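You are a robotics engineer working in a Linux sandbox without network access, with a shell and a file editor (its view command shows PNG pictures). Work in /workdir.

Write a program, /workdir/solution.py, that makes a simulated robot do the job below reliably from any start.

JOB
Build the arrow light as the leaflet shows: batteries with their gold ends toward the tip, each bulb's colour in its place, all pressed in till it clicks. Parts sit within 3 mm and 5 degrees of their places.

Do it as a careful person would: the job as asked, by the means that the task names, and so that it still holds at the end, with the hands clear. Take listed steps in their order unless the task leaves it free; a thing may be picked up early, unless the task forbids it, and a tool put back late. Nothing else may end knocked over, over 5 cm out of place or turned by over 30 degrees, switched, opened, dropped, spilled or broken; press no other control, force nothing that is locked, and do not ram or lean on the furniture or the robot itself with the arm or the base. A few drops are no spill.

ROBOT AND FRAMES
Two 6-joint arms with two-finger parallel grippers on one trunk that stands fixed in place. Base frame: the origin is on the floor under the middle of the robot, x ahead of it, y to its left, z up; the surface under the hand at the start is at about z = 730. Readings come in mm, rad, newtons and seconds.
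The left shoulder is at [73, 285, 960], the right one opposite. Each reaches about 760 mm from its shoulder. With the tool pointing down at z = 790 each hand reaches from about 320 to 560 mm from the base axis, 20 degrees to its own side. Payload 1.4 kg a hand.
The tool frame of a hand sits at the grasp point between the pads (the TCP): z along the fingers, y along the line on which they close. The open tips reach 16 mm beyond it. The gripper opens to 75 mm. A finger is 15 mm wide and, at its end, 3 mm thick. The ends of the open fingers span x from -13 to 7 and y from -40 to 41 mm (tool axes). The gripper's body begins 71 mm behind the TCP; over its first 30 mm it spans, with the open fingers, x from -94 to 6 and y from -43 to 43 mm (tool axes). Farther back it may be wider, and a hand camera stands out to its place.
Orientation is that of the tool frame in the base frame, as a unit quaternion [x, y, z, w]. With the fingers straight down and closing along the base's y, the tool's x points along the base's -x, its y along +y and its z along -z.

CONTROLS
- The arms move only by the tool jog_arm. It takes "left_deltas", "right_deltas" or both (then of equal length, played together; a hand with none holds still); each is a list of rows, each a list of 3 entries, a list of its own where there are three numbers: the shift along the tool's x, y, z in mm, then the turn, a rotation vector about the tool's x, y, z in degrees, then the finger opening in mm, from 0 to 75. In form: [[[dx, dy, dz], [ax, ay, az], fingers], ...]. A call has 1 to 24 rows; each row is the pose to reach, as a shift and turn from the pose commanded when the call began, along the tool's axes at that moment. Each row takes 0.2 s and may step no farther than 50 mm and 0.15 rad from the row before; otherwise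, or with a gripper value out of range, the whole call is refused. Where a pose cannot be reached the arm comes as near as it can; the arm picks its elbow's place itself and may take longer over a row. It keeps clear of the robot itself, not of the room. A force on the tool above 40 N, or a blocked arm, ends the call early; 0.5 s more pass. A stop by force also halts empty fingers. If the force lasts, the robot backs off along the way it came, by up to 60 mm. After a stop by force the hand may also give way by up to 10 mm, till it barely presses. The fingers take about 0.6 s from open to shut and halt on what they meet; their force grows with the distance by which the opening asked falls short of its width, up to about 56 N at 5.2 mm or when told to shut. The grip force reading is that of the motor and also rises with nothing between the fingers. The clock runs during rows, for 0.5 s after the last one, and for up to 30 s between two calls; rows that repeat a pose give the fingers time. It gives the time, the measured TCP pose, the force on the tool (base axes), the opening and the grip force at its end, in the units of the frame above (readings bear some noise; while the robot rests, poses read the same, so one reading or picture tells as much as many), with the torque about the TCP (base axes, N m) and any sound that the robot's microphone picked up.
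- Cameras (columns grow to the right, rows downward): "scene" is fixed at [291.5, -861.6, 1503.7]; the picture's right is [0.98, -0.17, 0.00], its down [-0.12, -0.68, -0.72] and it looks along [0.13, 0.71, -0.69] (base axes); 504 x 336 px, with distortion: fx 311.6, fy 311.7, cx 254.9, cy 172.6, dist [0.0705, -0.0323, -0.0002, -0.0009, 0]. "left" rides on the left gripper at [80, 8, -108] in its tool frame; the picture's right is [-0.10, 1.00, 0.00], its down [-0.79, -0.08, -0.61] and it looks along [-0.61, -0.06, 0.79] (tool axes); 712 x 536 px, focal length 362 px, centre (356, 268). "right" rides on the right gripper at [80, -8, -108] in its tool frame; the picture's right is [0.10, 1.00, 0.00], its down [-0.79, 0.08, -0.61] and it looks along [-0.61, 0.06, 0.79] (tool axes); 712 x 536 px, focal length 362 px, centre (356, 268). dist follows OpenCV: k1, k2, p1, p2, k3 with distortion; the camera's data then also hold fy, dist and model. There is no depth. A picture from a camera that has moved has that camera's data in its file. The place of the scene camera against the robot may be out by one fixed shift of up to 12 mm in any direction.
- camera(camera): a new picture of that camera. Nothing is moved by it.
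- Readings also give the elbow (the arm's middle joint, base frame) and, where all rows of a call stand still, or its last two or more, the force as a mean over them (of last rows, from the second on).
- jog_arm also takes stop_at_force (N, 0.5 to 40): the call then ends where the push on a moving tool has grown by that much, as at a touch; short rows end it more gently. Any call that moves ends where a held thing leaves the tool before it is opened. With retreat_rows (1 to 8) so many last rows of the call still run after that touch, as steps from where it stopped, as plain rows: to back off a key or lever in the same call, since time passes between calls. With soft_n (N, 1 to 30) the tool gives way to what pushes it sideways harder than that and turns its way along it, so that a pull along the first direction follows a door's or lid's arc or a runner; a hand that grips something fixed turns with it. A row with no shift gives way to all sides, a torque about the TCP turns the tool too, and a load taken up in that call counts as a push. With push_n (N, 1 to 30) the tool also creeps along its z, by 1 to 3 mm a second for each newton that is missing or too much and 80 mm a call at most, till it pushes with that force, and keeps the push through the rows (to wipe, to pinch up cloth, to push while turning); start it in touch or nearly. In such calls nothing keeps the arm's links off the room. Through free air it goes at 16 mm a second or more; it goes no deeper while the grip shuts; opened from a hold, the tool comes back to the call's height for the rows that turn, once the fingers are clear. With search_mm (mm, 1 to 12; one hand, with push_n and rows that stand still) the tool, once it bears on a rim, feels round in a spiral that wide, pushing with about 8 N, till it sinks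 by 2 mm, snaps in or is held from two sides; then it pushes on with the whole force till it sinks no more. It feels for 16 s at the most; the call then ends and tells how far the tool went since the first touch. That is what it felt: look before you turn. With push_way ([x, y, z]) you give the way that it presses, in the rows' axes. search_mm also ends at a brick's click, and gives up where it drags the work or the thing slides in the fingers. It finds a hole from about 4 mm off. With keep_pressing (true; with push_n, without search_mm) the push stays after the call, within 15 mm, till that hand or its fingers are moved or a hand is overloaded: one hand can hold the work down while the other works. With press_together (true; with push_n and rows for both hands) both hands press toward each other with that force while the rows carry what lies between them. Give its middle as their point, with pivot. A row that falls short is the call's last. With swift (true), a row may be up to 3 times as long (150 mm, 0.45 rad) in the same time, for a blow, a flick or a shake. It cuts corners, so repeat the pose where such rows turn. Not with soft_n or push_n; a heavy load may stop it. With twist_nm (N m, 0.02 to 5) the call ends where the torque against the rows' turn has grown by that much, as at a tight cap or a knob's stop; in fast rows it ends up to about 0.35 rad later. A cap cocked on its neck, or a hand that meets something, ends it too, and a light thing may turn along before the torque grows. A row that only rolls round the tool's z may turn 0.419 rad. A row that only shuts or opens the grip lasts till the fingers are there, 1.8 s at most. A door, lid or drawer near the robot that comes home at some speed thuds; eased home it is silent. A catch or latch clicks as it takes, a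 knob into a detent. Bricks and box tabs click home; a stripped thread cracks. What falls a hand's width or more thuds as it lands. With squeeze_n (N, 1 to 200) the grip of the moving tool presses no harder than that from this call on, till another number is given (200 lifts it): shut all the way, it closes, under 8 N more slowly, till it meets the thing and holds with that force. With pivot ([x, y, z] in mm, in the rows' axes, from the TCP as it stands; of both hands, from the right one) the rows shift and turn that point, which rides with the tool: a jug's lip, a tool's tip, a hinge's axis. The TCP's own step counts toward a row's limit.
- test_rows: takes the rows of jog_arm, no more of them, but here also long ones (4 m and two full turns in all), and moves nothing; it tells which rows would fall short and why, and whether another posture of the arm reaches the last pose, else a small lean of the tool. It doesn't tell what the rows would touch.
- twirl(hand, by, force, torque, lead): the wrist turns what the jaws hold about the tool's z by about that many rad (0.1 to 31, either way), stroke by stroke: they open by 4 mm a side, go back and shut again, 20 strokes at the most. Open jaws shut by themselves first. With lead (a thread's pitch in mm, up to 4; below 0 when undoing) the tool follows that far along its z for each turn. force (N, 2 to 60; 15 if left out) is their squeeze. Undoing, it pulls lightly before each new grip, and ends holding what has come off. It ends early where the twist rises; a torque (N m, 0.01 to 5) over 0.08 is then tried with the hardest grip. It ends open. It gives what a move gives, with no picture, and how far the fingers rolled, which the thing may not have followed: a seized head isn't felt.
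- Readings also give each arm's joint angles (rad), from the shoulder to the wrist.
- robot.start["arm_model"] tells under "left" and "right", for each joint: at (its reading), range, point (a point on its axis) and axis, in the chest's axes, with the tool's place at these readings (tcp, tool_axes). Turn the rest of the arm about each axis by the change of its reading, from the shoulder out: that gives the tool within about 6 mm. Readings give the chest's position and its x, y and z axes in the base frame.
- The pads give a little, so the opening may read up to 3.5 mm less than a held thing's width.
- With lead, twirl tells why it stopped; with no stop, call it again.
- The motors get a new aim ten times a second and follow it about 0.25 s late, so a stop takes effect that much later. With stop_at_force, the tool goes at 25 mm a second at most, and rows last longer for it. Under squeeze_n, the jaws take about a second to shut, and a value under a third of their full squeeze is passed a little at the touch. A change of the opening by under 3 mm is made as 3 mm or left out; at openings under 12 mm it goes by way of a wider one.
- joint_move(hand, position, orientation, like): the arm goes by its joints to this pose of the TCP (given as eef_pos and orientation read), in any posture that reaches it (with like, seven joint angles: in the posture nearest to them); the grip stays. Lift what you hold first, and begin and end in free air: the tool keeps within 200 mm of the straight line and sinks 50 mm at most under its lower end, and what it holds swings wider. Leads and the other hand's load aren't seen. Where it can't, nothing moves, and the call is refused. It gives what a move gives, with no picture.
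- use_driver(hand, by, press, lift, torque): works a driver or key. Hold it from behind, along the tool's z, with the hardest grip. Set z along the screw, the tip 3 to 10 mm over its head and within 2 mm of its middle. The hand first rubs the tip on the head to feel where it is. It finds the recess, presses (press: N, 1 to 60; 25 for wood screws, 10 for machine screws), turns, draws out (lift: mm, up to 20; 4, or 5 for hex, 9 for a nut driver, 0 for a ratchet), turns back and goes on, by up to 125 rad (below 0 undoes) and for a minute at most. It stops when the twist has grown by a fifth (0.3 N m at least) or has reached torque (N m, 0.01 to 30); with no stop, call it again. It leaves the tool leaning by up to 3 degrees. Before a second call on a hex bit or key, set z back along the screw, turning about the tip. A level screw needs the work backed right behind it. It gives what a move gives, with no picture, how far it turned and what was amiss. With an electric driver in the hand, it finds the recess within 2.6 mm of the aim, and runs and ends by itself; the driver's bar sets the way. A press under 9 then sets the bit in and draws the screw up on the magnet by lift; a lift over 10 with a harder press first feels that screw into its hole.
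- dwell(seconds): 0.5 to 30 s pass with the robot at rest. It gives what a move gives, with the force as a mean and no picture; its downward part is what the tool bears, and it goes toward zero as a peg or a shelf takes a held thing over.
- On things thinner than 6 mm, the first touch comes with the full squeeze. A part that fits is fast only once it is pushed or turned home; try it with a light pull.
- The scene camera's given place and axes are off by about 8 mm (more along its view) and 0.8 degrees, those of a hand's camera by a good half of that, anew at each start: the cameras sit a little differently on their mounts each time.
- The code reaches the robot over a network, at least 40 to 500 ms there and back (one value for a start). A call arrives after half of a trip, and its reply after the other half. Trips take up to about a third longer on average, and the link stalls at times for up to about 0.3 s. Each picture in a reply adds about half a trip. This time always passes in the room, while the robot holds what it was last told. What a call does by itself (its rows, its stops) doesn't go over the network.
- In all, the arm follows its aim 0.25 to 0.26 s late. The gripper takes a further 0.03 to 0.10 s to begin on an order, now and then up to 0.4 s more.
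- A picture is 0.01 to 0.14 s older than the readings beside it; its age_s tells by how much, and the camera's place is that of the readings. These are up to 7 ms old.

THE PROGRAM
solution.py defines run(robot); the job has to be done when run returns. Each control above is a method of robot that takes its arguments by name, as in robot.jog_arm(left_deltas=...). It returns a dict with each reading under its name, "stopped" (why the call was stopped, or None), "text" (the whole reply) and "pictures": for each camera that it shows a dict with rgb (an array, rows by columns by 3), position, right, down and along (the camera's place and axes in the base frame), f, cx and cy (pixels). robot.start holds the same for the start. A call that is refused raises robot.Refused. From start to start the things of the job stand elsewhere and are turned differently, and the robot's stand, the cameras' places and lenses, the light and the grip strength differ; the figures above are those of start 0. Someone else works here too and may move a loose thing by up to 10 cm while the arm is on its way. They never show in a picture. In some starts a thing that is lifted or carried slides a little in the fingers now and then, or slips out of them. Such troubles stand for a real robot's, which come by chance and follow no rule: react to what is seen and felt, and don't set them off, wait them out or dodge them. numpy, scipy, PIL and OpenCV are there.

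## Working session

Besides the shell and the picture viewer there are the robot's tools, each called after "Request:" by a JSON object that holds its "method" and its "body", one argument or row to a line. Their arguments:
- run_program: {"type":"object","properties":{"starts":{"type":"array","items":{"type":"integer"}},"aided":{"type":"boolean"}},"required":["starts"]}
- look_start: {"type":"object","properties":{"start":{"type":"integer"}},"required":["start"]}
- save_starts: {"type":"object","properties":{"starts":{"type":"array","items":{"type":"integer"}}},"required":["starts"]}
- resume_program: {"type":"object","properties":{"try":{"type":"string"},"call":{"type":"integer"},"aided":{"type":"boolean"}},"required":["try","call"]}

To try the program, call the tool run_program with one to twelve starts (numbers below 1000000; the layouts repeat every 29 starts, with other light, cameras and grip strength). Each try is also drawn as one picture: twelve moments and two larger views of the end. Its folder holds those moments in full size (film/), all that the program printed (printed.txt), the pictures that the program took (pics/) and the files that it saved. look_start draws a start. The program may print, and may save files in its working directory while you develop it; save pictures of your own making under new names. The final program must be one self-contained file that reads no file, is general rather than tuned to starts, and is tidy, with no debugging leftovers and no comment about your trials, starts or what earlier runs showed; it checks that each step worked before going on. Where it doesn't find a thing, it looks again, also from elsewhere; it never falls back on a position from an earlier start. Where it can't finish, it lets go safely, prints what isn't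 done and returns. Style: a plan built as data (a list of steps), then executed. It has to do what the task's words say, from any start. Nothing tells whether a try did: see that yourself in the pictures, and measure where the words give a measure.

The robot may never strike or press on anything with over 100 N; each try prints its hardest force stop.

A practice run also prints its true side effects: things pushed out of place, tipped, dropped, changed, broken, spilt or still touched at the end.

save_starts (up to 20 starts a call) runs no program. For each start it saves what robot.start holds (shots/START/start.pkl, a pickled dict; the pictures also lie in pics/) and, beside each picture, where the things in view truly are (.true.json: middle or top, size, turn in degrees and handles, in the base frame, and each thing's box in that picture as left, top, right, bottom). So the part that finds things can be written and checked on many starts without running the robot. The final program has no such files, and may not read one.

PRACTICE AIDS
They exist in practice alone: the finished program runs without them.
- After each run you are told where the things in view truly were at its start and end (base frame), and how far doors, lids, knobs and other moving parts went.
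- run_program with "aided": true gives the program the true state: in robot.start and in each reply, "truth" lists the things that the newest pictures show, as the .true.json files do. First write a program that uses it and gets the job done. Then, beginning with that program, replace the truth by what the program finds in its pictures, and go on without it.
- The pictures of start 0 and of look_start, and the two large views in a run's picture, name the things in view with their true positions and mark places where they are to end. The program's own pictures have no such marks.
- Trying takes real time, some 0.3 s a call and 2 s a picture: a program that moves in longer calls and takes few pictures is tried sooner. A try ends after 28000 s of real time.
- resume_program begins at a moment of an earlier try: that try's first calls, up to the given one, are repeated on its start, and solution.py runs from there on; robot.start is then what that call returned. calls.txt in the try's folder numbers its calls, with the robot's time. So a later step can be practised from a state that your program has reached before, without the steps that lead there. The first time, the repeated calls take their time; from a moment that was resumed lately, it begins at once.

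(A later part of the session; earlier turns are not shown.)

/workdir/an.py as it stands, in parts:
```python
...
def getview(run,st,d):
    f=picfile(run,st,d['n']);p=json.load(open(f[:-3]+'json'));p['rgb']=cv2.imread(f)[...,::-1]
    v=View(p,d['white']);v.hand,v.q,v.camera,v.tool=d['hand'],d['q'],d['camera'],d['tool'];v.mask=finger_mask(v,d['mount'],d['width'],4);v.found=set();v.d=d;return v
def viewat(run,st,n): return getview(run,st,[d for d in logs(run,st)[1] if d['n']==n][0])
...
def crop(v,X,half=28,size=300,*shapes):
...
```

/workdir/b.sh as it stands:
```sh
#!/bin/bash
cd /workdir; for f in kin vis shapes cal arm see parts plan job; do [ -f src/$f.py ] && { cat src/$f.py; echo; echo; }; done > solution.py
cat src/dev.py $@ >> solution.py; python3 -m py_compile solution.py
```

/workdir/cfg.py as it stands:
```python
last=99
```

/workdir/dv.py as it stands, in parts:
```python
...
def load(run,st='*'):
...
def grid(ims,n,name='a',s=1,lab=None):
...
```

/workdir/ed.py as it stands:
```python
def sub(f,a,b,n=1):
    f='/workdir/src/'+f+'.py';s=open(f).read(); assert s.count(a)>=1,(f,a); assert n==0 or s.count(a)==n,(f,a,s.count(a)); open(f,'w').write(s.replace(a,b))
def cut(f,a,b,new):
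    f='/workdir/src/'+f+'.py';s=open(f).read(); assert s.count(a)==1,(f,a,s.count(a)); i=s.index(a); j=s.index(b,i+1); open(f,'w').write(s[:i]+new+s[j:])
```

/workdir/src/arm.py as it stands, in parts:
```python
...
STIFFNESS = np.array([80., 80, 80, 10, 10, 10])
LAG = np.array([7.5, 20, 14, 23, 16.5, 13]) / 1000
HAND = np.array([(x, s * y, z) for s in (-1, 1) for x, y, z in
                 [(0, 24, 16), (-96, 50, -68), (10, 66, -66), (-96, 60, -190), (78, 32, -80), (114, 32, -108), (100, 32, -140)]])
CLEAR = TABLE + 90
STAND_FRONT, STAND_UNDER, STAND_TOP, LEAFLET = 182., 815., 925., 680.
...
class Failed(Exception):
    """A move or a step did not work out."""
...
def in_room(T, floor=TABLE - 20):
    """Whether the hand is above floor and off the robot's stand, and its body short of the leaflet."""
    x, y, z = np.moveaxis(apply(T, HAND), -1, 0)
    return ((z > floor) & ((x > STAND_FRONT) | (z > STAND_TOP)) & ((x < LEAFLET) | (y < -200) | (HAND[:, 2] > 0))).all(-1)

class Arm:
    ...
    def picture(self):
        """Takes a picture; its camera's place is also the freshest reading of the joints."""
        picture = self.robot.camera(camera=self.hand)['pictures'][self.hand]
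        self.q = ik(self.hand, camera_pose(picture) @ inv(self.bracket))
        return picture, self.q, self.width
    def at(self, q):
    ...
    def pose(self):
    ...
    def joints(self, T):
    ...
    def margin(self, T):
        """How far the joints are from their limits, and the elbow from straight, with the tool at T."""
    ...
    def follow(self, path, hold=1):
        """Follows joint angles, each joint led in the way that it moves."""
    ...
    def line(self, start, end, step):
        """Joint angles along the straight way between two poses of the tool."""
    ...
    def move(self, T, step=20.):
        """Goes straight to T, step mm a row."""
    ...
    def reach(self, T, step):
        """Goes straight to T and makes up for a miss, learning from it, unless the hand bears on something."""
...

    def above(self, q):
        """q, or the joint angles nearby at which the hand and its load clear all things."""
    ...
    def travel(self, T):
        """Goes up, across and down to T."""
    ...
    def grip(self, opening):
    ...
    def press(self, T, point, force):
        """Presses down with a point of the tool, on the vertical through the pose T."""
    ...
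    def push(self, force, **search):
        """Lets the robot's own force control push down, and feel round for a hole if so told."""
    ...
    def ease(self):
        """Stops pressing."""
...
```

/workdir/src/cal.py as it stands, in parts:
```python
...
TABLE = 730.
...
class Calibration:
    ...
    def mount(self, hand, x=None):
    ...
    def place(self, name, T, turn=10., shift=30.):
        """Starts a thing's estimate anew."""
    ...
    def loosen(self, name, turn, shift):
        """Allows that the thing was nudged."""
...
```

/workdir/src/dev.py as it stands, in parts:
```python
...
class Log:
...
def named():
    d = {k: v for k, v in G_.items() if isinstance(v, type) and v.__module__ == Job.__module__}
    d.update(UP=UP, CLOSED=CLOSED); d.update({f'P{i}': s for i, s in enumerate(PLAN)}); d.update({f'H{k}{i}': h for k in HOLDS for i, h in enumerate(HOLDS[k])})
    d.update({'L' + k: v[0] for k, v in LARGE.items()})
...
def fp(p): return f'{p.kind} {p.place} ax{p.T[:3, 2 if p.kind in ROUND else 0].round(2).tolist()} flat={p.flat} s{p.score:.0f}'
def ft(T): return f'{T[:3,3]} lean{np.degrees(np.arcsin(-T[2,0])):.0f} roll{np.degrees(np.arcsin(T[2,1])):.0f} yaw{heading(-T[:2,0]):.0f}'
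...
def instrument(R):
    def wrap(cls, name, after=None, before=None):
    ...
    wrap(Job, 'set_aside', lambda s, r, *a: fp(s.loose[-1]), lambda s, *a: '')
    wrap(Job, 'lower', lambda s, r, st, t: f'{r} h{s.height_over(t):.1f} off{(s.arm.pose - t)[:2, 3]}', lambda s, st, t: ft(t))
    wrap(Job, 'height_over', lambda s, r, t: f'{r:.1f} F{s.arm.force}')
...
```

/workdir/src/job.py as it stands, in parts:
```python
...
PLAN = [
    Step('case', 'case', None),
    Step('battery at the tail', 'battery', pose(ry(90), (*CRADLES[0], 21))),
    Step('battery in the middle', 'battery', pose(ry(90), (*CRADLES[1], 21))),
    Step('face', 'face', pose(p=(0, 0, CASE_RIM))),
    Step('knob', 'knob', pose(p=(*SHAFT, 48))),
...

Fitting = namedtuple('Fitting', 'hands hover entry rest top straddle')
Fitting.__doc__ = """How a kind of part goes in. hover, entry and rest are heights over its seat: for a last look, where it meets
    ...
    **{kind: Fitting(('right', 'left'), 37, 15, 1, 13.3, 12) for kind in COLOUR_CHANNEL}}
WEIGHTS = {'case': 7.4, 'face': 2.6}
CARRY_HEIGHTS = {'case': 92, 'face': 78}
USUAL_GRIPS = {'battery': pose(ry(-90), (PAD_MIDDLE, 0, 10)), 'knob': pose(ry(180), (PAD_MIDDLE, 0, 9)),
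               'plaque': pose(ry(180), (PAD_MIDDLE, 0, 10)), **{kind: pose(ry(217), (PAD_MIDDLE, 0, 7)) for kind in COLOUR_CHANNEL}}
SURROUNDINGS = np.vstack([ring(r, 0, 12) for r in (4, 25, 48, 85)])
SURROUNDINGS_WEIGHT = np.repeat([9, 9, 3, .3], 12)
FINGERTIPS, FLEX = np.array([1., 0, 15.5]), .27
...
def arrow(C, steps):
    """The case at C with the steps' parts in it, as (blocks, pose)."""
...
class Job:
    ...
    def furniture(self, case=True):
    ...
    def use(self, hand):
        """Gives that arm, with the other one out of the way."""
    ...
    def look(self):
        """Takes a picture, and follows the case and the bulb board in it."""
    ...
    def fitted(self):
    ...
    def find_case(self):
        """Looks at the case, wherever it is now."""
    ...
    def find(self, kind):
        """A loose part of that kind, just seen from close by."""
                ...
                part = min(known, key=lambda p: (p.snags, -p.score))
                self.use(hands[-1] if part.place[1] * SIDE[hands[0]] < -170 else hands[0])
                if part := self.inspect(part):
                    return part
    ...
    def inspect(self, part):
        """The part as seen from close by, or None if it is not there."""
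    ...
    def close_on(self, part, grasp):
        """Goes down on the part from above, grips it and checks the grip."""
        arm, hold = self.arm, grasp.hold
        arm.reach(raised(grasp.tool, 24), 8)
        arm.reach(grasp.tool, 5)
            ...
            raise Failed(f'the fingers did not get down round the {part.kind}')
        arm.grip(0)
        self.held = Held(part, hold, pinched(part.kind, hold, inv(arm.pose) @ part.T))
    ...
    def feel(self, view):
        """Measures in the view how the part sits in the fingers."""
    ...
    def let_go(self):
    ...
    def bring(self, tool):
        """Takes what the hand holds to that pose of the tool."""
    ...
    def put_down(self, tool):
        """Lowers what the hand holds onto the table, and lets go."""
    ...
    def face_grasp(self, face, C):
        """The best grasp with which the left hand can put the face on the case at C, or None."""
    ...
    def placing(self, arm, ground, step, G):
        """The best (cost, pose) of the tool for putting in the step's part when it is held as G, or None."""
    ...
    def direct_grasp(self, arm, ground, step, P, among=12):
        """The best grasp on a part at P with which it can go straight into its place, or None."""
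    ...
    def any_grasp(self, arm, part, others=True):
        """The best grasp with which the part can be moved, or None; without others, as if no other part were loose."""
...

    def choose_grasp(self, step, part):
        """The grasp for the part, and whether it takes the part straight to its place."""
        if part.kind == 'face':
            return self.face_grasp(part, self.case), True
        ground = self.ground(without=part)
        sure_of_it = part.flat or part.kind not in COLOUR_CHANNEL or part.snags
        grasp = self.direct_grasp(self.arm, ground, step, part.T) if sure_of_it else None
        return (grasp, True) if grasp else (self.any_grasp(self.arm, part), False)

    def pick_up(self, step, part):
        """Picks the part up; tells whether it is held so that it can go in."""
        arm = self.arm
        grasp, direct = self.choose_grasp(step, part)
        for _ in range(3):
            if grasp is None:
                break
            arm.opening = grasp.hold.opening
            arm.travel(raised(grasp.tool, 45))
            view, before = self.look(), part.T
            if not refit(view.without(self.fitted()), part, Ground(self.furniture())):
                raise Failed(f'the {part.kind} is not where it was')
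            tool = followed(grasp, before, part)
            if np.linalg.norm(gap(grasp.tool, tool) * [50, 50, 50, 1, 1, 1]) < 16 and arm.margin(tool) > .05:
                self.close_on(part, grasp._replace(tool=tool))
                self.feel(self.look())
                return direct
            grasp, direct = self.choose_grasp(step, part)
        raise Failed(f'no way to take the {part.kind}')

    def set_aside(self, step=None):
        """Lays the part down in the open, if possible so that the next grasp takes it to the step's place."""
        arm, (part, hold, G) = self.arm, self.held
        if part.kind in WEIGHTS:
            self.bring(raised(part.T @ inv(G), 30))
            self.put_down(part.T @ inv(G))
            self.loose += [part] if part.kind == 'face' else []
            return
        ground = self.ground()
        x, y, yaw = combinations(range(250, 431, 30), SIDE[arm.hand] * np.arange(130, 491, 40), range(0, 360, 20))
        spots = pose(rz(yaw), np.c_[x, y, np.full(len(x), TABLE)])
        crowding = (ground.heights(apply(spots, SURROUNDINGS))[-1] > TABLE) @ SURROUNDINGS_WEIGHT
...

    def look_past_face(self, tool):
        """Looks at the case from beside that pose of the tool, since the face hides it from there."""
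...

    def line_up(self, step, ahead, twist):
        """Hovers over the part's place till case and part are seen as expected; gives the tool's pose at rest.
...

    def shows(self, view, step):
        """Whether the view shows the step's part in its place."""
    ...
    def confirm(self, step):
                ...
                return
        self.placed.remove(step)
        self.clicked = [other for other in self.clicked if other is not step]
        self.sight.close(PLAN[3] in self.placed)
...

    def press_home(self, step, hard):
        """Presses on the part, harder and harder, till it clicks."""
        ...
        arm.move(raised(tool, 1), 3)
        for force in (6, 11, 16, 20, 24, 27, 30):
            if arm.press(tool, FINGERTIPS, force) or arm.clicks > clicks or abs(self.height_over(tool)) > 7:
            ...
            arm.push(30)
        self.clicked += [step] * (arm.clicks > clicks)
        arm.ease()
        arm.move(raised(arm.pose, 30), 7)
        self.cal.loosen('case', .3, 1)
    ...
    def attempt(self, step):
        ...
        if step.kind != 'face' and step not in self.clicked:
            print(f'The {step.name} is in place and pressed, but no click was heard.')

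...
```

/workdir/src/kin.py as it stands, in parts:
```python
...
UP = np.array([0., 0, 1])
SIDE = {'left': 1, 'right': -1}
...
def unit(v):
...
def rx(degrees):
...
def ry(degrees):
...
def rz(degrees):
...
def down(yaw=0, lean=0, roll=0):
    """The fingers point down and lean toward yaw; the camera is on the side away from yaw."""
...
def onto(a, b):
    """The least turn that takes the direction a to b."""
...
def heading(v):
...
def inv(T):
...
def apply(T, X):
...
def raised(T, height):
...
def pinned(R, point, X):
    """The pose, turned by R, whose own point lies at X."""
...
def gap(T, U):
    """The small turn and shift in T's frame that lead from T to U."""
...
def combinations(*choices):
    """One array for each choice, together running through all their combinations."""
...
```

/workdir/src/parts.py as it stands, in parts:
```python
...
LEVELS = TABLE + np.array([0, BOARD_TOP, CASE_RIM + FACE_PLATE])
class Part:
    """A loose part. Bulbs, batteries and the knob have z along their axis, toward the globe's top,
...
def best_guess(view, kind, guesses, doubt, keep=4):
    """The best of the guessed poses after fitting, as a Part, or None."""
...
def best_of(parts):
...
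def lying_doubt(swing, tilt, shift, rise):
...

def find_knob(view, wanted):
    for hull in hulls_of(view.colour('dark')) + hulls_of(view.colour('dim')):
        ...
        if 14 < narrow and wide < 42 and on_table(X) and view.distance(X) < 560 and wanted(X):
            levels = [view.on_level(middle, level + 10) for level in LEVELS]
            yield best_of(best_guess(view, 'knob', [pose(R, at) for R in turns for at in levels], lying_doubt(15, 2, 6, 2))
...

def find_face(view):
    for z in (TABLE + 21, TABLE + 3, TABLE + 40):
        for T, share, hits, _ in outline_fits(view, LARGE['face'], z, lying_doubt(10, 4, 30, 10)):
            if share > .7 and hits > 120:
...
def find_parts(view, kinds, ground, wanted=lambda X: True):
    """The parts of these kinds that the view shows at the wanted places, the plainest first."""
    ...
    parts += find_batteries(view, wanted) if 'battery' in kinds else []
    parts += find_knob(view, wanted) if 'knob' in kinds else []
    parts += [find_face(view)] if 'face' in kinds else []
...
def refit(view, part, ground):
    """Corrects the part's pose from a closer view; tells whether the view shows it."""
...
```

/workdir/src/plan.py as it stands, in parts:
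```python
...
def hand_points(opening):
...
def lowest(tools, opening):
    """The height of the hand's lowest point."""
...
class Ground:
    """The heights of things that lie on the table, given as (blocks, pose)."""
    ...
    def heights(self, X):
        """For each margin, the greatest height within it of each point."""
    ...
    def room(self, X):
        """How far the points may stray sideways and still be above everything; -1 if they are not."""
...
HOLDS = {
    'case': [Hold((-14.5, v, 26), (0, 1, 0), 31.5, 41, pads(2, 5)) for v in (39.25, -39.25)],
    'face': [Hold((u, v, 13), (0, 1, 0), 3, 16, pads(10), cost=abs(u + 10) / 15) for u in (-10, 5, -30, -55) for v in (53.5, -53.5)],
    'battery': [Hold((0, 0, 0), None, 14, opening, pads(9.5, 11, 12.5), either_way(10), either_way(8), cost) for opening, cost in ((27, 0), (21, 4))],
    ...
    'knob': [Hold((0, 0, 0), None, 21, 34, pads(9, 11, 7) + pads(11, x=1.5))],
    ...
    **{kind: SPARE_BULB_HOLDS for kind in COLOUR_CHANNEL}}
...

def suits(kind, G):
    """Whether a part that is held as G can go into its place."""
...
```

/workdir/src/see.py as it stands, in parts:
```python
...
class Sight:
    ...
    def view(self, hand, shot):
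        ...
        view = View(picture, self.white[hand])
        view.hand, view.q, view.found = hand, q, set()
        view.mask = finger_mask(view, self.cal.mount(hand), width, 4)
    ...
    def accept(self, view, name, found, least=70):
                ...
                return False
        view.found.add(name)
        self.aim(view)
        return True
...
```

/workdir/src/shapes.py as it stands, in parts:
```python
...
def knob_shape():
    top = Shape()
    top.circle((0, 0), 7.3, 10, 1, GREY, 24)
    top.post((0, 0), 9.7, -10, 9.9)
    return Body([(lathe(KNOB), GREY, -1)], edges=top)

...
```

View /workdir/v/a.png

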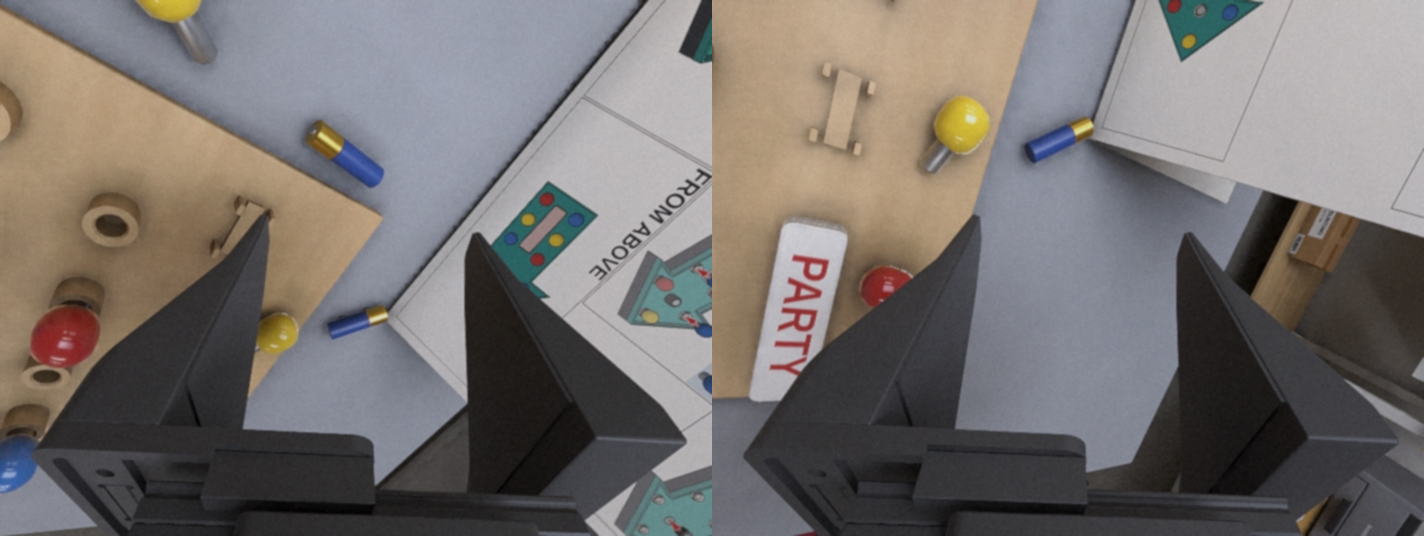

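```bash
cd /workdir && cat > t35.py <<'E'
exec(open('t11.py').read().split("class V:")[0])
j=mock(7);arm=j.arms['right'];j.cal.height.pop('case')
j.loose=[p for p in j.loose if p.kind!='battery']
for c,a in (((665,-86,737),43),((571,20,737),177)):
    p=Part('battery',pose(rz(a)@ry(90),c))
    print(j.any_grasp(arm,p) is not None,j.any_grasp(arm,p,False) is not None)
    g=Ground(j.furniture(False))
    for hold,tools,costs in grasps(HOLDS['battery']+SPARE_HOLDS['battery'],p.T):
        m=np.minimum(arm.margin(tools),arm.margin(raised(tools,35)));a1=m>.09;a2=a1&in_room(tools);a3=a2&(lowest(tools,hold.width)>TABLE)
        dip=np.maximum(0,TABLE+1.01-lowest(tools,hold.opening))
        rooms=[g.room(apply(tools[i],hand_points(hold.opening))+dip[i]*UP) for i in np.flatnonzero(a3)]
        print(hold.point,hold.opening,len(tools),a1.sum(),a2.sum(),a3.sum(),sum(r>=0 for r in rooms), 'minlean',np.degrees(np.arccos(-tools[a1,2,2])).min().round() if a1.any() else None)
E
python3 t35.py
```

```text
False False
(0, 0, 0) 27 864 57 0 0 0 minlean 39.0
(0, 0, 0) 21 864 57 0 0 0 minlean 39.0
(0, 0, 0) 27 4480 280 41 3 0 minlean 36.0
(0, 0, -15) 27 4480 363 112 17 0 minlean 32.0
(0, 0, 15) 27 4480 194 4 0 0 minlean 40.0
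(0, 0, 0) 21 4480 280 41 3 0 minlean 36.0
(0, 0, -15) 21 4480 363 112 17 0 minlean 32.0
(0, 0, 15) 21 4480 194 4 0 0 minlean 40.0
(0, 0, 0) 64 128 0 0 0 0 minlean None
True True
(0, 0, 0) 27 864 100 100 0 0 minlean 29.0
(0, 0, 0) 21 864 100 100 0 0 minlean 29.0
(0, 0, 0) 27 4480 448 448 132 66 minlean 25.0
(0, 0, -15) 27 4480 388 388 110 41 minlean 31.0
(0, 0, 15) 27 4480 518 518 157 89 minlean 24.0
(0, 0, 0) 21 4480 448 448 132 70 minlean 25.0
(0, 0, -15) 21 4480 388 388 110 56 minlean 31.0
(0, 0, 15) 21 4480 518 518 157 90 minlean 24.0
(0, 0, 0) 64 128 4 4 1 0 minlean 47.0
```

```bash
cd /workdir && python3 - <<'E'
import json,numpy as np,cv2
c=json.load(open('shots/7/pics/000_scene.json'))
R=np.array([c['right'],c['down'],c['along']]).T;p=np.array(c['position'])
print({k:c[k] for k in c if k not in('right','down','along')})
def ray(u,v):
    K=np.array([[c['f'],0,c['cx']],[0,c.get('fy',c['f']),c['cy']],[0,0,1]]);x=cv2.undistortPoints(np.array([[[u,v]]],float),K,np.array(c.get('dist',[0]*5)))[0,0];return R@[*x,1]
B=[]
for uv in ((163,191),(227,124),(107,178)):
    d=ray(*uv);X=p+d*(730-p[2])/d[2];print(X.round());B.append(X)
for uv,X in zip(((97,96),(181,44)),B):
    d=ray(*uv);print((p+d*(X[1]-p[1])/d[1]).round())
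E
python3 - <<'E'
import cv2,numpy as np
from dv import grid
grid([cv2.imread(f'/workdir/shots/{s}/pics/000_scene.png')[...,::-1] for s in (0,3,6,10,14,21)],3)
E
```

```text
{'position': [151.4, 954.9, 1396.1], 'f': 360.9, 'cx': 254.9, 'cy': 172.6, 'fy': 360.9, 'dist': [0.0705, -0.0323, -0.0002, -0.0009, 0], 'model': 'radial', 'age_s': 0.025}
[691. 337. 730.]
[691. -70. 730.]
[874. 350. 730.]
[833. 337. 992.]
[845. -70. 996.]
```

View /workdir/v/a.png

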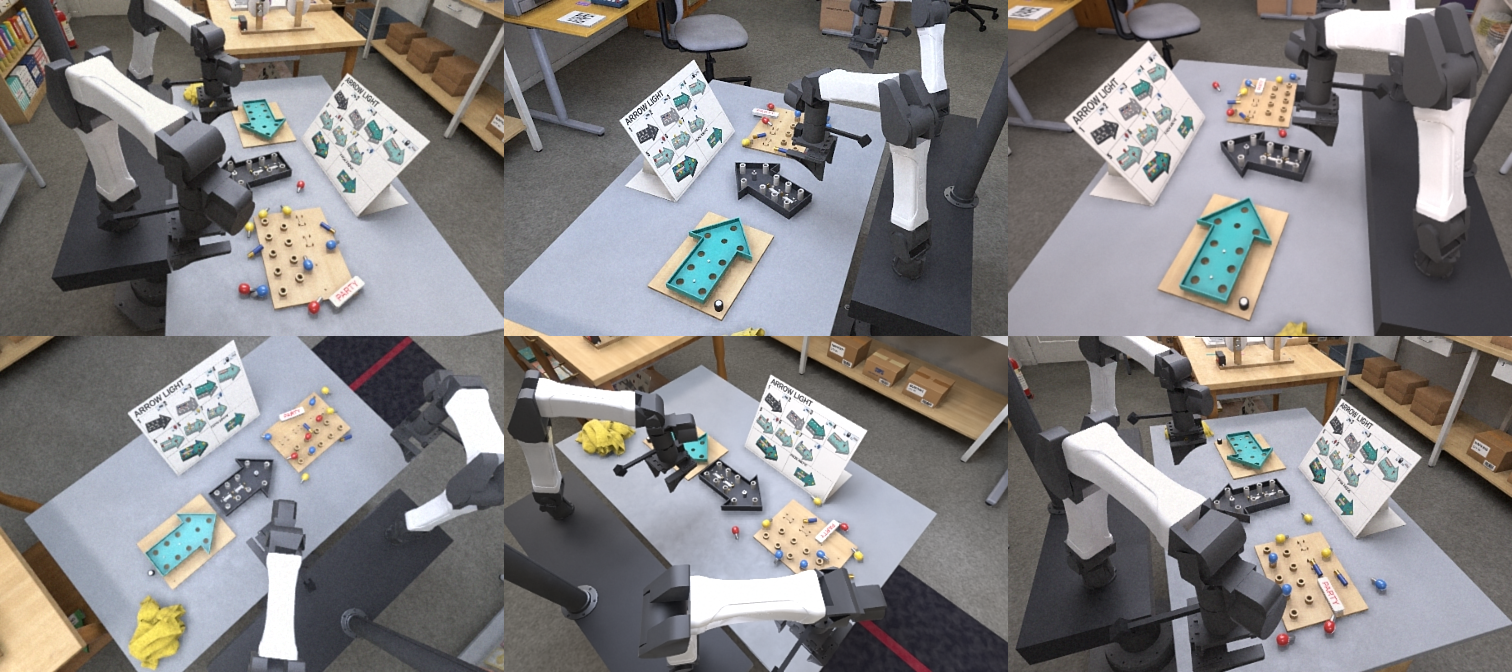

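```bash
cd /workdir && python3 - <<'E'
exec(open('ed.py').read())
sub('arm','''    """Whether the hand is above floor and off the robot's stand, and its body short of the leaflet."""''','''    """Whether the hand is above floor and off the robot's stand, and its body short of the leaflet, which leans back."""''')
sub('arm',"((x < LEAFLET) | (y < -200) | (HAND[:, 2] > 0))","((x < LEAFLET + .45 * (z - TABLE)) | (y < -200) | (HAND[:, 2] > 0))")
E
python3 t35.py
```

```text
True True
(0, 0, 0) 27 864 57 57 0 0 minlean 39.0
(0, 0, 0) 21 864 57 57 0 0 minlean 39.0
(0, 0, 0) 27 4480 280 280 81 14 minlean 36.0
(0, 0, -15) 27 4480 363 363 106 39 minlean 32.0
(0, 0, 15) 27 4480 194 192 49 2 minlean 40.0
(0, 0, 0) 21 4480 280 280 81 14 minlean 36.0
(0, 0, -15) 21 4480 363 363 106 39 minlean 32.0
(0, 0, 15) 21 4480 194 192 49 2 minlean 40.0
(0, 0, 0) 64 128 0 0 0 0 minlean None
True True
(0, 0, 0) 27 864 100 100 0 0 minlean 29.0
(0, 0, 0) 21 864 100 100 0 0 minlean 29.0
(0, 0, 0) 27 4480 448 448 132 66 minlean 25.0
(0, 0, -15) 27 4480 388 388 110 41 minlean 31.0
(0, 0, 15) 27 4480 518 518 157 89 minlean 24.0
(0, 0, 0) 21 4480 448 448 132 70 minlean 25.0
(0, 0, -15) 21 4480 388 388 110 56 minlean 31.0
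(0, 0, 15) 21 4480 518 518 157 90 minlean 24.0
(0, 0, 0) 64 128 4 4 1 0 minlean 47.0
```

```bash
cd /workdir && python3 - <<'E'
exec(open('ed.py').read())
# ---- arm
sub('arm','''LAG = np.array([7.5, 20, 14, 23, 16.5, 13]) / 1000
''','''LAG = np.array([7.5, 20, 14, 23, 16.5, 13]) / 1000
RUN_UP = np.array([5, 4, 4, 6, 6, 6]) / 1000
''')
sub('arm','''        picture = self.robot.camera(camera=self.hand)['pictures'][self.hand]
''','''        reply = self.robot.camera(camera=self.hand)
        picture = reply['pictures'][self.hand]
        self.clicks += 'snap' in str(reply.get('heard'))
''')
sub('arm','''    def above(self, q):''','''    def descend(self, T, high, low):
        """Comes down over T from high to low. Each joint takes a run-up, so that friction errs alike every time."""
        path = self.joints(raised(T, np.linspace(high, low, 5)[:, None]))
        start = path[0] - np.where(path[-1] - path[0] < -.0015, -1, 1) * RUN_UP
        if trouble := self.follow(self.line(self.pose, raised(T, high), 7) + [start, start, path[0], *path], 2):
            raise Failed(trouble)

    def above(self, q):''')
# ---- see
sub('see',"view.hand, view.q, view.found = hand, q, set()","view.hand, view.q, view.found = hand, q, {}")
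sub('see',"        view.found.add(name)\n","        view.found[name] = seen\n")
# ---- plan
sub('plan','''def suits(kind, G):''','''def grounded(tools, kind, G, opening):
    """The tool's poses at the height at which the part held as G, or else the opening hand, just meets the table."""
    part = apply(tools @ G, np.vstack(SHAPES[kind].blocks))[..., 2].min(-1)
    return raised(tools, (TABLE - np.minimum(part, lowest(tools, opening) - 1.1))[..., None])


def layings(kind, G, opening):
    """The tool's best poses, with their costs, for laying a part held as G down along x at the origin.

    A knob that cannot be stood upright is laid on its side."""
    lean, roll = combinations(range(-40, 41, 4), range(-24, 25, 4))
    axes = down(0, lean, roll) @ G[:3, :3]
    slope = np.degrees(np.arcsin(np.clip(axes[:, 2, 2], -1, 1)))
    tilt = np.abs(slope - np.degrees(np.arcsin(LYING[kind][2, 2])))
    tilt = np.minimum(tilt, 38 + np.abs(slope)) if kind == 'knob' else tilt
    along = axes[:, :, 0 if LYING[kind][2, 2] > .9 else 2]
    tools = grounded(pinned(down(-heading(along.T), lean, roll), G[:3, 3], TABLE * UP), kind, G, opening)
    cost = tilt / 3 + (lean / 32) ** 2 + (roll / 14) ** 2 + np.abs((tools @ G)[:, 2, 3] - TABLE - LYING[kind][2, 3]) / 2
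    best = np.argsort(cost)[:16]
    return raised(tools[best], -TABLE), cost[best] - cost.min()


def suits(kind, G):''')
# ---- job
cut('job',"Fitting = namedtuple","WEIGHTS = ",'''Fitting = namedtuple('Fitting', 'hands hover entry rest tip span top straddle')
Fitting.__doc__ = """How a kind of part goes in. hover, entry and rest are heights over its seat: for a last look, where it meets
its place, and where it lies till pressed. It meets its place tip below its middle and up to span beside it.
The fingers press on it top above its middle, straddle apart."""
FITTINGS = {
    'battery': Fitting(('right', 'left'), 50, 14, 6, 0, 25, 5.7, 8),
    'face': Fitting(('left',), 40, 8, 0, 0, 100, None, None),
    'knob': Fitting(('left', 'right'), 38, 10.5, 1, 10, 0, 10, 8),
    'plaque': Fitting(('right', 'left'), 35, 8, 1, 7, 35, 7, 12),
    **{kind: Fitting(('right', 'left'), 37, 15, 1, 32.5, 0, 13.3, 12) for kind in COLOUR_CHANNEL}}
''')
sub('job',"""                self.use(hands[-1] if part.place[1] * SIDE[hands[0]] < -170 else hands[0])
""","""                away = {hand: np.linalg.norm(part.place[:2] - [60, 300 * SIDE[hand]]) for hand in hands}
                self.use(hands[0] if away[hands[0]] < 560 else min(hands, key=away.get))
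""")
cut('job',"        arm.reach(raised(grasp.tool, 24), 8)","        arm.grip(0)",'''        dip = max(0, TABLE + 1 - lowest(grasp.tool, hold.opening))
        arm.reach(backed(raised(grasp.tool, dip), 24), 8)
        arm.reach(raised(grasp.tool, dip), 5)
        if self.height_over(grasp.tool) > 6.5 + dip:
            raise Failed(f'the fingers did not get down round the {part.kind}')
        if dip > .5:
            arm.move(raised(grasp.tool, -1.5), 3)
''')
cut('job',"    def choose_grasp","    def look_past_face",'''    def choose_grasp(self, step, part):
        """The grasp for the part, and whether it takes the part straight to the step's place, if there is a step."""
        if part.kind == 'face':
            return self.face_grasp(part, self.case), True
        sure_of_it = part.flat or part.kind not in COLOUR_CHANNEL or part.snags
        grasp = self.direct_grasp(self.arm, self.ground(without=part), step, part.T) if step and sure_of_it else None
        return (grasp, True) if grasp else (self.any_grasp(self.arm, part), False)

    def neighbour_in_the_way(self, part):
        """A loose part that keeps the hand from this one and can itself be taken, seen from close by."""
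        if grasp := part.kind != 'face' and self.any_grasp(self.arm, part, others=False):
            hand = apply(raised(grasp.tool, max(0, TABLE + 1.01 - lowest(grasp.tool, grasp.hold.opening))), hand_points(grasp.hold.opening))
            for other in sorted(self.loose, key=lambda p: np.linalg.norm(p.place - part.place))[1:6]:
                in_the_way = other.kind != 'face' and Ground([(SHAPES[other.kind].blocks, other.T)]).room(hand) < 3
                if in_the_way and self.any_grasp(self.arm, other) and (other := self.inspect(other)):
                    return other
        raise Failed(f'no way to take the {part.kind}')

    def pick_up(self, step, part):
        """Picks the part up, or first what is in its way; tells whether the hand holds it so that it can go in."""
        arm = self.arm
        for _ in range(4):
            grasp, direct = self.choose_grasp(step, part)
            if grasp is None:
                step, part = None, self.neighbour_in_the_way(part)
                continue
            arm.opening = grasp.hold.opening
            arm.travel(backed(grasp.tool, 45))
            view, before = self.look(), part.T
            if not refit(view.without(self.fitted()), part, Ground(self.furniture())):
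                raise Failed(f'the {part.kind} is not where it was')
            tool = followed(grasp, before, part)
            if np.linalg.norm(gap(grasp.tool, tool) * [50, 50, 50, 1, 1, 1]) < 16 and arm.margin(tool) > .03:
                self.close_on(part, grasp._replace(tool=tool))
                self.feel(self.look())
                return direct
        raise Failed(f'no way to take the {part.kind}')

    def set_aside(self, step=None):
        """Lays the part down in the open, if possible so that the next grasp takes it to the step's place."""
        arm, (part, hold, G) = self.arm, self.held
        if part.kind in WEIGHTS:
            self.bring(raised(part.T @ inv(G), 30))
            self.put_down(part.T @ inv(G))
            self.loose += [part] if part.kind == 'face' else []
            return
        ground, opening = self.ground(), hold.width + 8
        x, y, yaw = combinations(range(250, 431, 30), SIDE[arm.hand] * np.arange(130, 491, 40), range(0, 360, 20))
        spots = pose(rz(yaw), np.c_[x, y, np.full(len(x), TABLE)])
        crowding = (ground.heights(apply(spots, SURROUNDINGS))[-1] > TABLE) @ SURROUNDINGS_WEIGHT
        usual = (spots @ LYING[part.kind]) @ inv(USUAL_GRIPS[part.kind])
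        bare = self.bare[tuple(np.round((np.c_[x, y] - GRID[0, 0]) / 5).astype(int).T)]
        cost = crowding + np.minimum(strain(arm, usual, 45), 6) + np.abs(x - 330) / 100 + np.abs(np.abs(y) - 300) / 200
        cost += np.maximum(80 - bare, 0) ** 2 / 200
        options, (tools, tilted) = [], layings(part.kind, G, opening)
        for i in np.argsort(cost)[:700]:
            P = spots[i] @ LYING[part.kind]
            if best := cheapest(feasible(arm, ground, spots[i] @ tools, tilted, opening, 45, 0), 3):
                onward = step and step.kind == part.kind and self.direct_grasp(arm, ground, step, P, 3)
                options.append((cost[i] + best[0] + (onward.cost if onward else 30), best[1], P))
                if len(options) > 60 or sum(option[0] < 30 for option in options) > 8:
                    break
        if not options:
            raise Failed(f'nowhere to lay the {part.kind}')
        _, tool, P = cheapest(options, len(options))
        arm.travel(raised(tool, 35))
        self.feel(self.look())
        self.put_down(grounded(pinned(tool[:3, :3], self.held.G[:3, 3], P[:3, 3]), part.kind, self.held.G, opening))
        self.loose.append(Part(part.kind, P, 1000, part.snags))

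    def fetch(self, step):
        """Ends with a part for the step in the hand, held so that it can go in."""
        for _ in range(5):
            part = self.find(step.kind)
            try:
                if self.pick_up(step, part):
                    return
            except Failed:
                part.snags += 1
                raise
            self.set_aside(step)
        raise Failed(f'the {step.kind} does not lie right')

''')
cut('job',"    def line_up(self","    def shows(self",'''    def line_up(self, step):
        """Hovers over the part's place till case and part are seen as expected; gives the tool's pose at rest."""
        fitting, last = FITTINGS[step.kind], None
        for looks in range(6):
            best = self.placing(self.arm, self.ground(), step, self.held.G)
            if best is None:
                raise Failed(f'the {step.kind} cannot go in as it is held')
            tool = best[1]
            if last is not None and np.linalg.norm(gap(last, tool) * [40, 40, 40, 1, 1, 1]) < 8:
                return tool
            if step.kind == 'face' and looks == 0:
                self.look_past_face(raised(tool, fitting.hover))
                continue
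            last = tool
            self.bring(raised(tool, fitting.hover - fitting.rest))
            view = self.look()
            self.feel(view)
            if 'case' not in view.found and step.kind != 'face':
                self.find_case()
                last = None
        raise Failed(f'the {step.kind} does not line up')

    def height_over(self, tool):
        """How far the hand is above that pose, allowing for the arm's give."""
        return self.arm.pose[2, 3] - tool[2, 3] + FLEX * max(self.arm.force[2], 0)

    def lower(self, step, tool, search):
        """Lowers the part lightly toward its rest, feeling round on a rim if told to search; gives the height that is left."""
        arm, depth = self.arm, FITTINGS[step.kind].entry - FITTINGS[step.kind].rest
        arm.descend(tool, depth + 6, depth - 7)
        if self.height_over(tool) < depth - 3:
            arm.move(raised(tool, -2), 4)
        if search and self.height_over(tool) > depth / 2:
            arm.push(9, search_mm=5)
            arm.ease()
        self.cal.loosen('case', .3, 1)
        return self.height_over(tool)

    def miss(self, step):
        """Looks how the held part is off its place at rest: the shift of its tip, and its turn as a vector in degrees."""
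        fitting, view = FITTINGS[step.kind], self.look()
        self.feel(view)
        camera = self.case @ inv(view.found['case']) if 'case' in view.found else view.camera
        P, rest = camera @ inv(self.cal.mount(view.hand)) @ self.held.G, raised(self.case @ step.seat, fitting.rest)
        tip = apply(P, -fitting.tip * UP)
        shift, sight = tip - apply(rest, -fitting.tip * UP), unit(tip - camera[:3, 3])
        if not fitting.span:  # a narrow part's distance is known better from the rim that it stands on
            shift[:2] += sight[:2] * np.clip((fitting.entry - fitting.rest - shift[2]) / sight[2], -2.5, 2.5)
        swing = onto(rest[:3, 2], P[:3, 2]) if step.kind in ROUND else P[:3, :3] @ rest[:3, :3].T
        return shift, Rot.from_matrix(swing).as_rotvec(degrees=True)

    def put_in(self, step):
        """Puts the held part in its place and lets go. Where it lands on a rim, a look shows which way to correct."""
        arm, fitting, tool = self.arm, FITTINGS[step.kind], self.line_up(step)
        depth, clicks = fitting.entry - fitting.rest, arm.clicks
        for k in range(1, 19):
            aim, search = arm.joints(tool), k % 6 == 0
            felt = self.lower(step, tool, search)
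            shift, swing = self.miss(step)
            aside, tilt = np.linalg.norm(shift[:2]), np.linalg.norm(swing[:2])
            height = (felt + shift[2]) / 2 + .8 * fitting.span * np.radians(tilt)
            if arm.clicks > clicks or (height < .6 * depth and aside < 6 and tilt < 12):
                self.placed.append(step)
                self.clicked += [step] * (arm.clicks > clicks)
                self.sight.close(step.kind == 'face' or self.sight.closed)
                arm.ease()
                return self.let_go()
            if search or aside > 6 or tilt > 6:
                arm.move(raised(arm.pose, 22), 5)
                tool = self.line_up(step)
            else:
                tool, tip = arm.at(aim), apply(self.held.G, -fitting.tip * UP)
                spiral = .3 * np.sqrt(k - 1) * rz(137.5 * k)[:2, 0]
                level = (self.case @ step.seat)[2, 3] + fitting.rest - fitting.tip
                tool = pinned(rz(-swing[2]) @ tool[:3, :3], tip, [*(apply(tool, tip)[:2] - shift[:2] + spiral), level])
        arm.move(raised(arm.pose, 22), 5)
        self.held.part.snags += 1
        raise Failed(f'the {step.kind} does not go in')

''')
cut('job',"        self.placed.remove(step)\n        self.clicked = ","    def press_home",'''        self.disown(step)
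        raise Failed(f'the {step.name} is not in its place')

    def disown(self, step):
        """Counts the step's part as loose again."""
        self.placed.remove(step)
        self.clicked = [other for other in self.clicked if other is not step]
        self.sight.close(PLAN[3] in self.placed)
        self.loose.append(Part(step.kind, raised(self.case @ step.seat, 8), 1000))

''')
cut('job',"        for force in (6, 11,","        self.clicked += [step] * (arm.clicks > clicks)\n        arm.ease()\n        arm.move(raised(arm.pose, 30)",'''        for force in (6, 11, 16, 20, 24, 27, 30) + (33, 36, 39, 43) * hard:
            if arm.press(tool, FINGERTIPS, force) or arm.clicks > clicks or not -7 < self.height_over(tool) < 6 + force / 5:
                break
''')
sub('job','''            print(f'The {step.name} is in place and pressed, but no click was heard.')''','''            self.disown(step)
            raise Failed(f'the {step.name} does not click')''')
# ---- knob
sub('shapes','''    top = Shape()
    top.circle((0, 0), 7.3, 10, 1, GREY, 24)
    top.post((0, 0), 9.7, -10, 9.9)
    return Body([(lathe(KNOB), GREY, -1)], edges=top)''','''    ends = Shape()
    ends.circle((0, 0), 7.3, 10, 1, GREY, 24)
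    ends.circle((0, 0), 3.9, -10, -1, GREY, 24)
    ends.post((0, 0), 9.7, -9.9, 9.9)
    return Body([(lathe(KNOB), GREY, -1)], edges=ends)''')
sub('parts',"def find_knob(view, wanted):","def find_knob(view, wanted, ground):")
sub('parts',"find_knob(view, wanted) if","find_knob(view, wanted, ground) if")
cut('parts',"            levels = [view.on_level(middle, level + 10)","\n\ndef find_face",'''            places = [view.on_level(middle, level + 10) for level in LEVELS]
            borne = [at for at in places if abs(ground.heights(at)[0] + 10 - at[2]) < 1]
            yield best_of(best_guess(view, 'knob', [pose(R, at) for R in turns for at in ats], lying_doubt(15, 2, 6, 2))
                          for turns, ats in (([np.eye(3)], places), (rz(np.arange(0, 360, 20)) @ ry(90), places), ([rx(180)], borne)))
''')
# ---- dev
sub('dev',"d.update({f'H{k}{i}': h for k in HOLDS for i, h in enumerate(HOLDS[k])})","d.update({f'H{k}{i}': h for k in HOLDS for i, h in enumerate(HOLDS[k] + SPARE_HOLDS.get(k, []))})")
sub('dev',"""lambda s, r, st, t: f'{r} h{s.height_over(t):.1f} off{(s.arm.pose - t)[:2, 3]}', lambda s, st, t: ft(t))""","""lambda s, r, st, t, se: f'h{r:.1f} off{(s.arm.pose - t)[:2, 3]} F{s.arm.force} search {se}', lambda s, st, t, se: ft(t))
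    wrap(Job, 'miss', lambda s, r, st: f'{r[0]} turn {r[1]}')
    wrap(Job, 'neighbour_in_the_way', None, lambda s, p: fp(p))
    wrap(Job, 'disown', None, lambda s, st: st.name)""")
E
./b.sh; sed -i 's/v.found=set()/v.found={}/' an.py
cat > /tmp/x.py <<'E'
exec(open('an.py').read())
ims=[]
for n in (343,491,494,504):
    v=viewat(29,10,n);d=v.d;g=Ground(arrow(d['things']['case'],PLAN[:4])+[(LARGE['board'][0].blocks,d['things']['board'])])
    P=find_parts(v,['knob'],g);t=[t for t in d['truth'] if 'knob' in t['name']]
    print(n,[fp(p) for p in P],t and t[0]['centre'])
    if t: ims.append(crop(v,np.array(t[0]['centre']),28,300,*[(SHAPES['knob'],p.T) for p in P]))
grid(ims,4)
E
python3 /tmp/x.py
```

```text
343 ['knob [294.85 340.77 742.4 ] ax[-0.01, -0.01, -1.0] flat=False s36'] [299.0, 344.0, 740.0]
491 ['knob [298.14 343.68 741.46] ax[-0.01, -0.01, -1.0] flat=False s37'] [299.0, 344.0, 740.0]
494 ['knob [294.74 343.67 743.61] ax[-0.01, -0.01, -1.0] flat=False s28'] [299.0, 344.0, 740.0]
504 [] [299.0, 344.0, 740.0]
```

View /workdir/v/a.png

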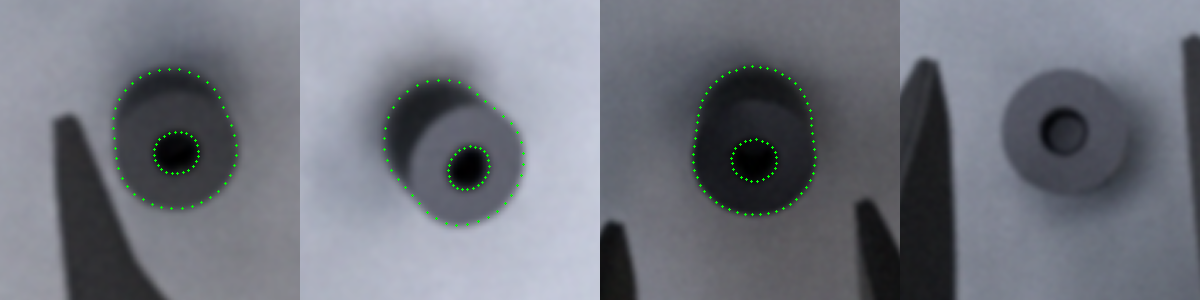

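```bash
cd /workdir && grep "========" runs/029_start12/trace.txt runs/029_start23/trace.txt; printf "last=5\nresume='/workdir/runs/029_start12/c1.pkl'\n" > cfg.py
```

```text
runs/029_start12/trace.txt:   0     0 ======== 0 case cpu 1
runs/029_start12/trace.txt:  67   152 ======== 1 battery at the tail cpu 18
runs/029_start12/trace.txt: 132   270 ======== 2 battery in the middle cpu 20
runs/029_start23/trace.txt:   0     0 ======== 0 case cpu 1
runs/029_start23/trace.txt:  70   136 ======== 1 battery at the tail cpu 18
runs/029_start23/trace.txt: 238   454 ======== 2 battery in the middle cpu 26
runs/029_start23/trace.txt: 295   554 ======== 3 face cpu 29
runs/029_start23/trace.txt: 377   736 ======== 4 knob cpu 32
runs/029_start23/trace.txt: 445   827 ======== 5 plaque cpu 36
```

Request:
{"method": "resume_program", "body": {
  "try": "029_start12",
  "call": 67,
  "aided": true
}}

```text
start 12: the program ran to its end; ended at 630 s after 243 calls; force stops 0; side effects: none; picture: runs/030_start12/film.png
truly, at the start (base frame, mm): arrow light case middle [500.0, 81.0, 754.0], turned -90.0 degrees; teal arrow face middle [493.0, 406.0, 760.0], turned -94.0 degrees; white party plaque middle [630.0, -308.0, 744.0], turned -121.0 degrees; black switch knob middle [416.0, 540.0, 749.0], turned -94.0 degrees; blue and gold battery middle [534.0, -326.0, 746.0], turned -33.0 degrees; blue and gold battery middle [629.0, -222.0, 744.0], turned 175.0 degrees; red push-in bulb middle [592.0, -168.0, 750.0], turned 111.0 degrees; yellow push-in bulb middle [377.0, -150.0, 741.0], turned -149.0 degrees; blue push-in bulb middle [543.0, -56.0, 741.0], turned 33.0 degrees; red push-in bulb middle [533.0, -397.0, 744.0], turned -16.0 degrees; yellow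 push-in bulb middle [469.0, -369.0, 750.0], turned 32.0 degrees; blue push-in bulb middle [430.0, -190.0, 762.0], turned -90.0 degrees; red push-in bulb middle [487.0, -109.0, 750.0], turned 96.0 degrees; yellow push-in bulb middle [388.0, -88.0, 743.0], turned 136.0 degrees; blue push-in bulb middle [400.0, -274.0, 750.0], turned 155.0 degrees; arrow face board middle [494.0, 408.0, 740.0], turned -94.0 degrees
truly, at the end (base frame, mm): arrow light case middle [322.0, 0.0, 754.0], turned 72.0 degrees; teal arrow face middle [322.0, 0.0, 773.0], turned 72.0 degrees; white party plaque middle [302.0, -61.0, 775.0], turned 72.0 degrees; black switch knob middle [338.0, 50.0, 778.0], turned -103.0 degrees; yellow push-in bulb middle [377.0, -150.0, 741.0], turned -149.0 degrees; blue push-in bulb middle [543.0, -56.0, 741.0], turned 33.0 degrees; red push-in bulb middle [533.0, -397.0, 744.0], turned -16.0 degrees; yellow push-in bulb middle [469.0, -369.0, 750.0], turned 34.0 degrees; red push-in bulb middle [485.0, -107.0, 750.0], turned 101.0 degrees; yellow push-in bulb middle [388.0, -88.0, 743.0], turned 136.0 degrees; blue push-in bulb middle [399.0, -274.0, 750.0], turned 162.0 degrees; yellow birthday t-shirt middle [300.0, 669.0, 758.0], its own corners (two of the hem, then the upper outer ends) [[237.0, 687.0, 732.0], [266.0, 600.0, 732.0], [296.0, 573.0, 731.0], [256.0, 751.0, 731.0]], the middle of its top edge [400.0, 648.0, 732.0], 20% lying open; arrow face board middle [494.0, 408.0, 740.0], turned -94.0 degrees; bulb board middle [510.0, -245.0, 741.0], turned -90.0 degrees
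clicked 4 clock 629.6 cpu 24
```

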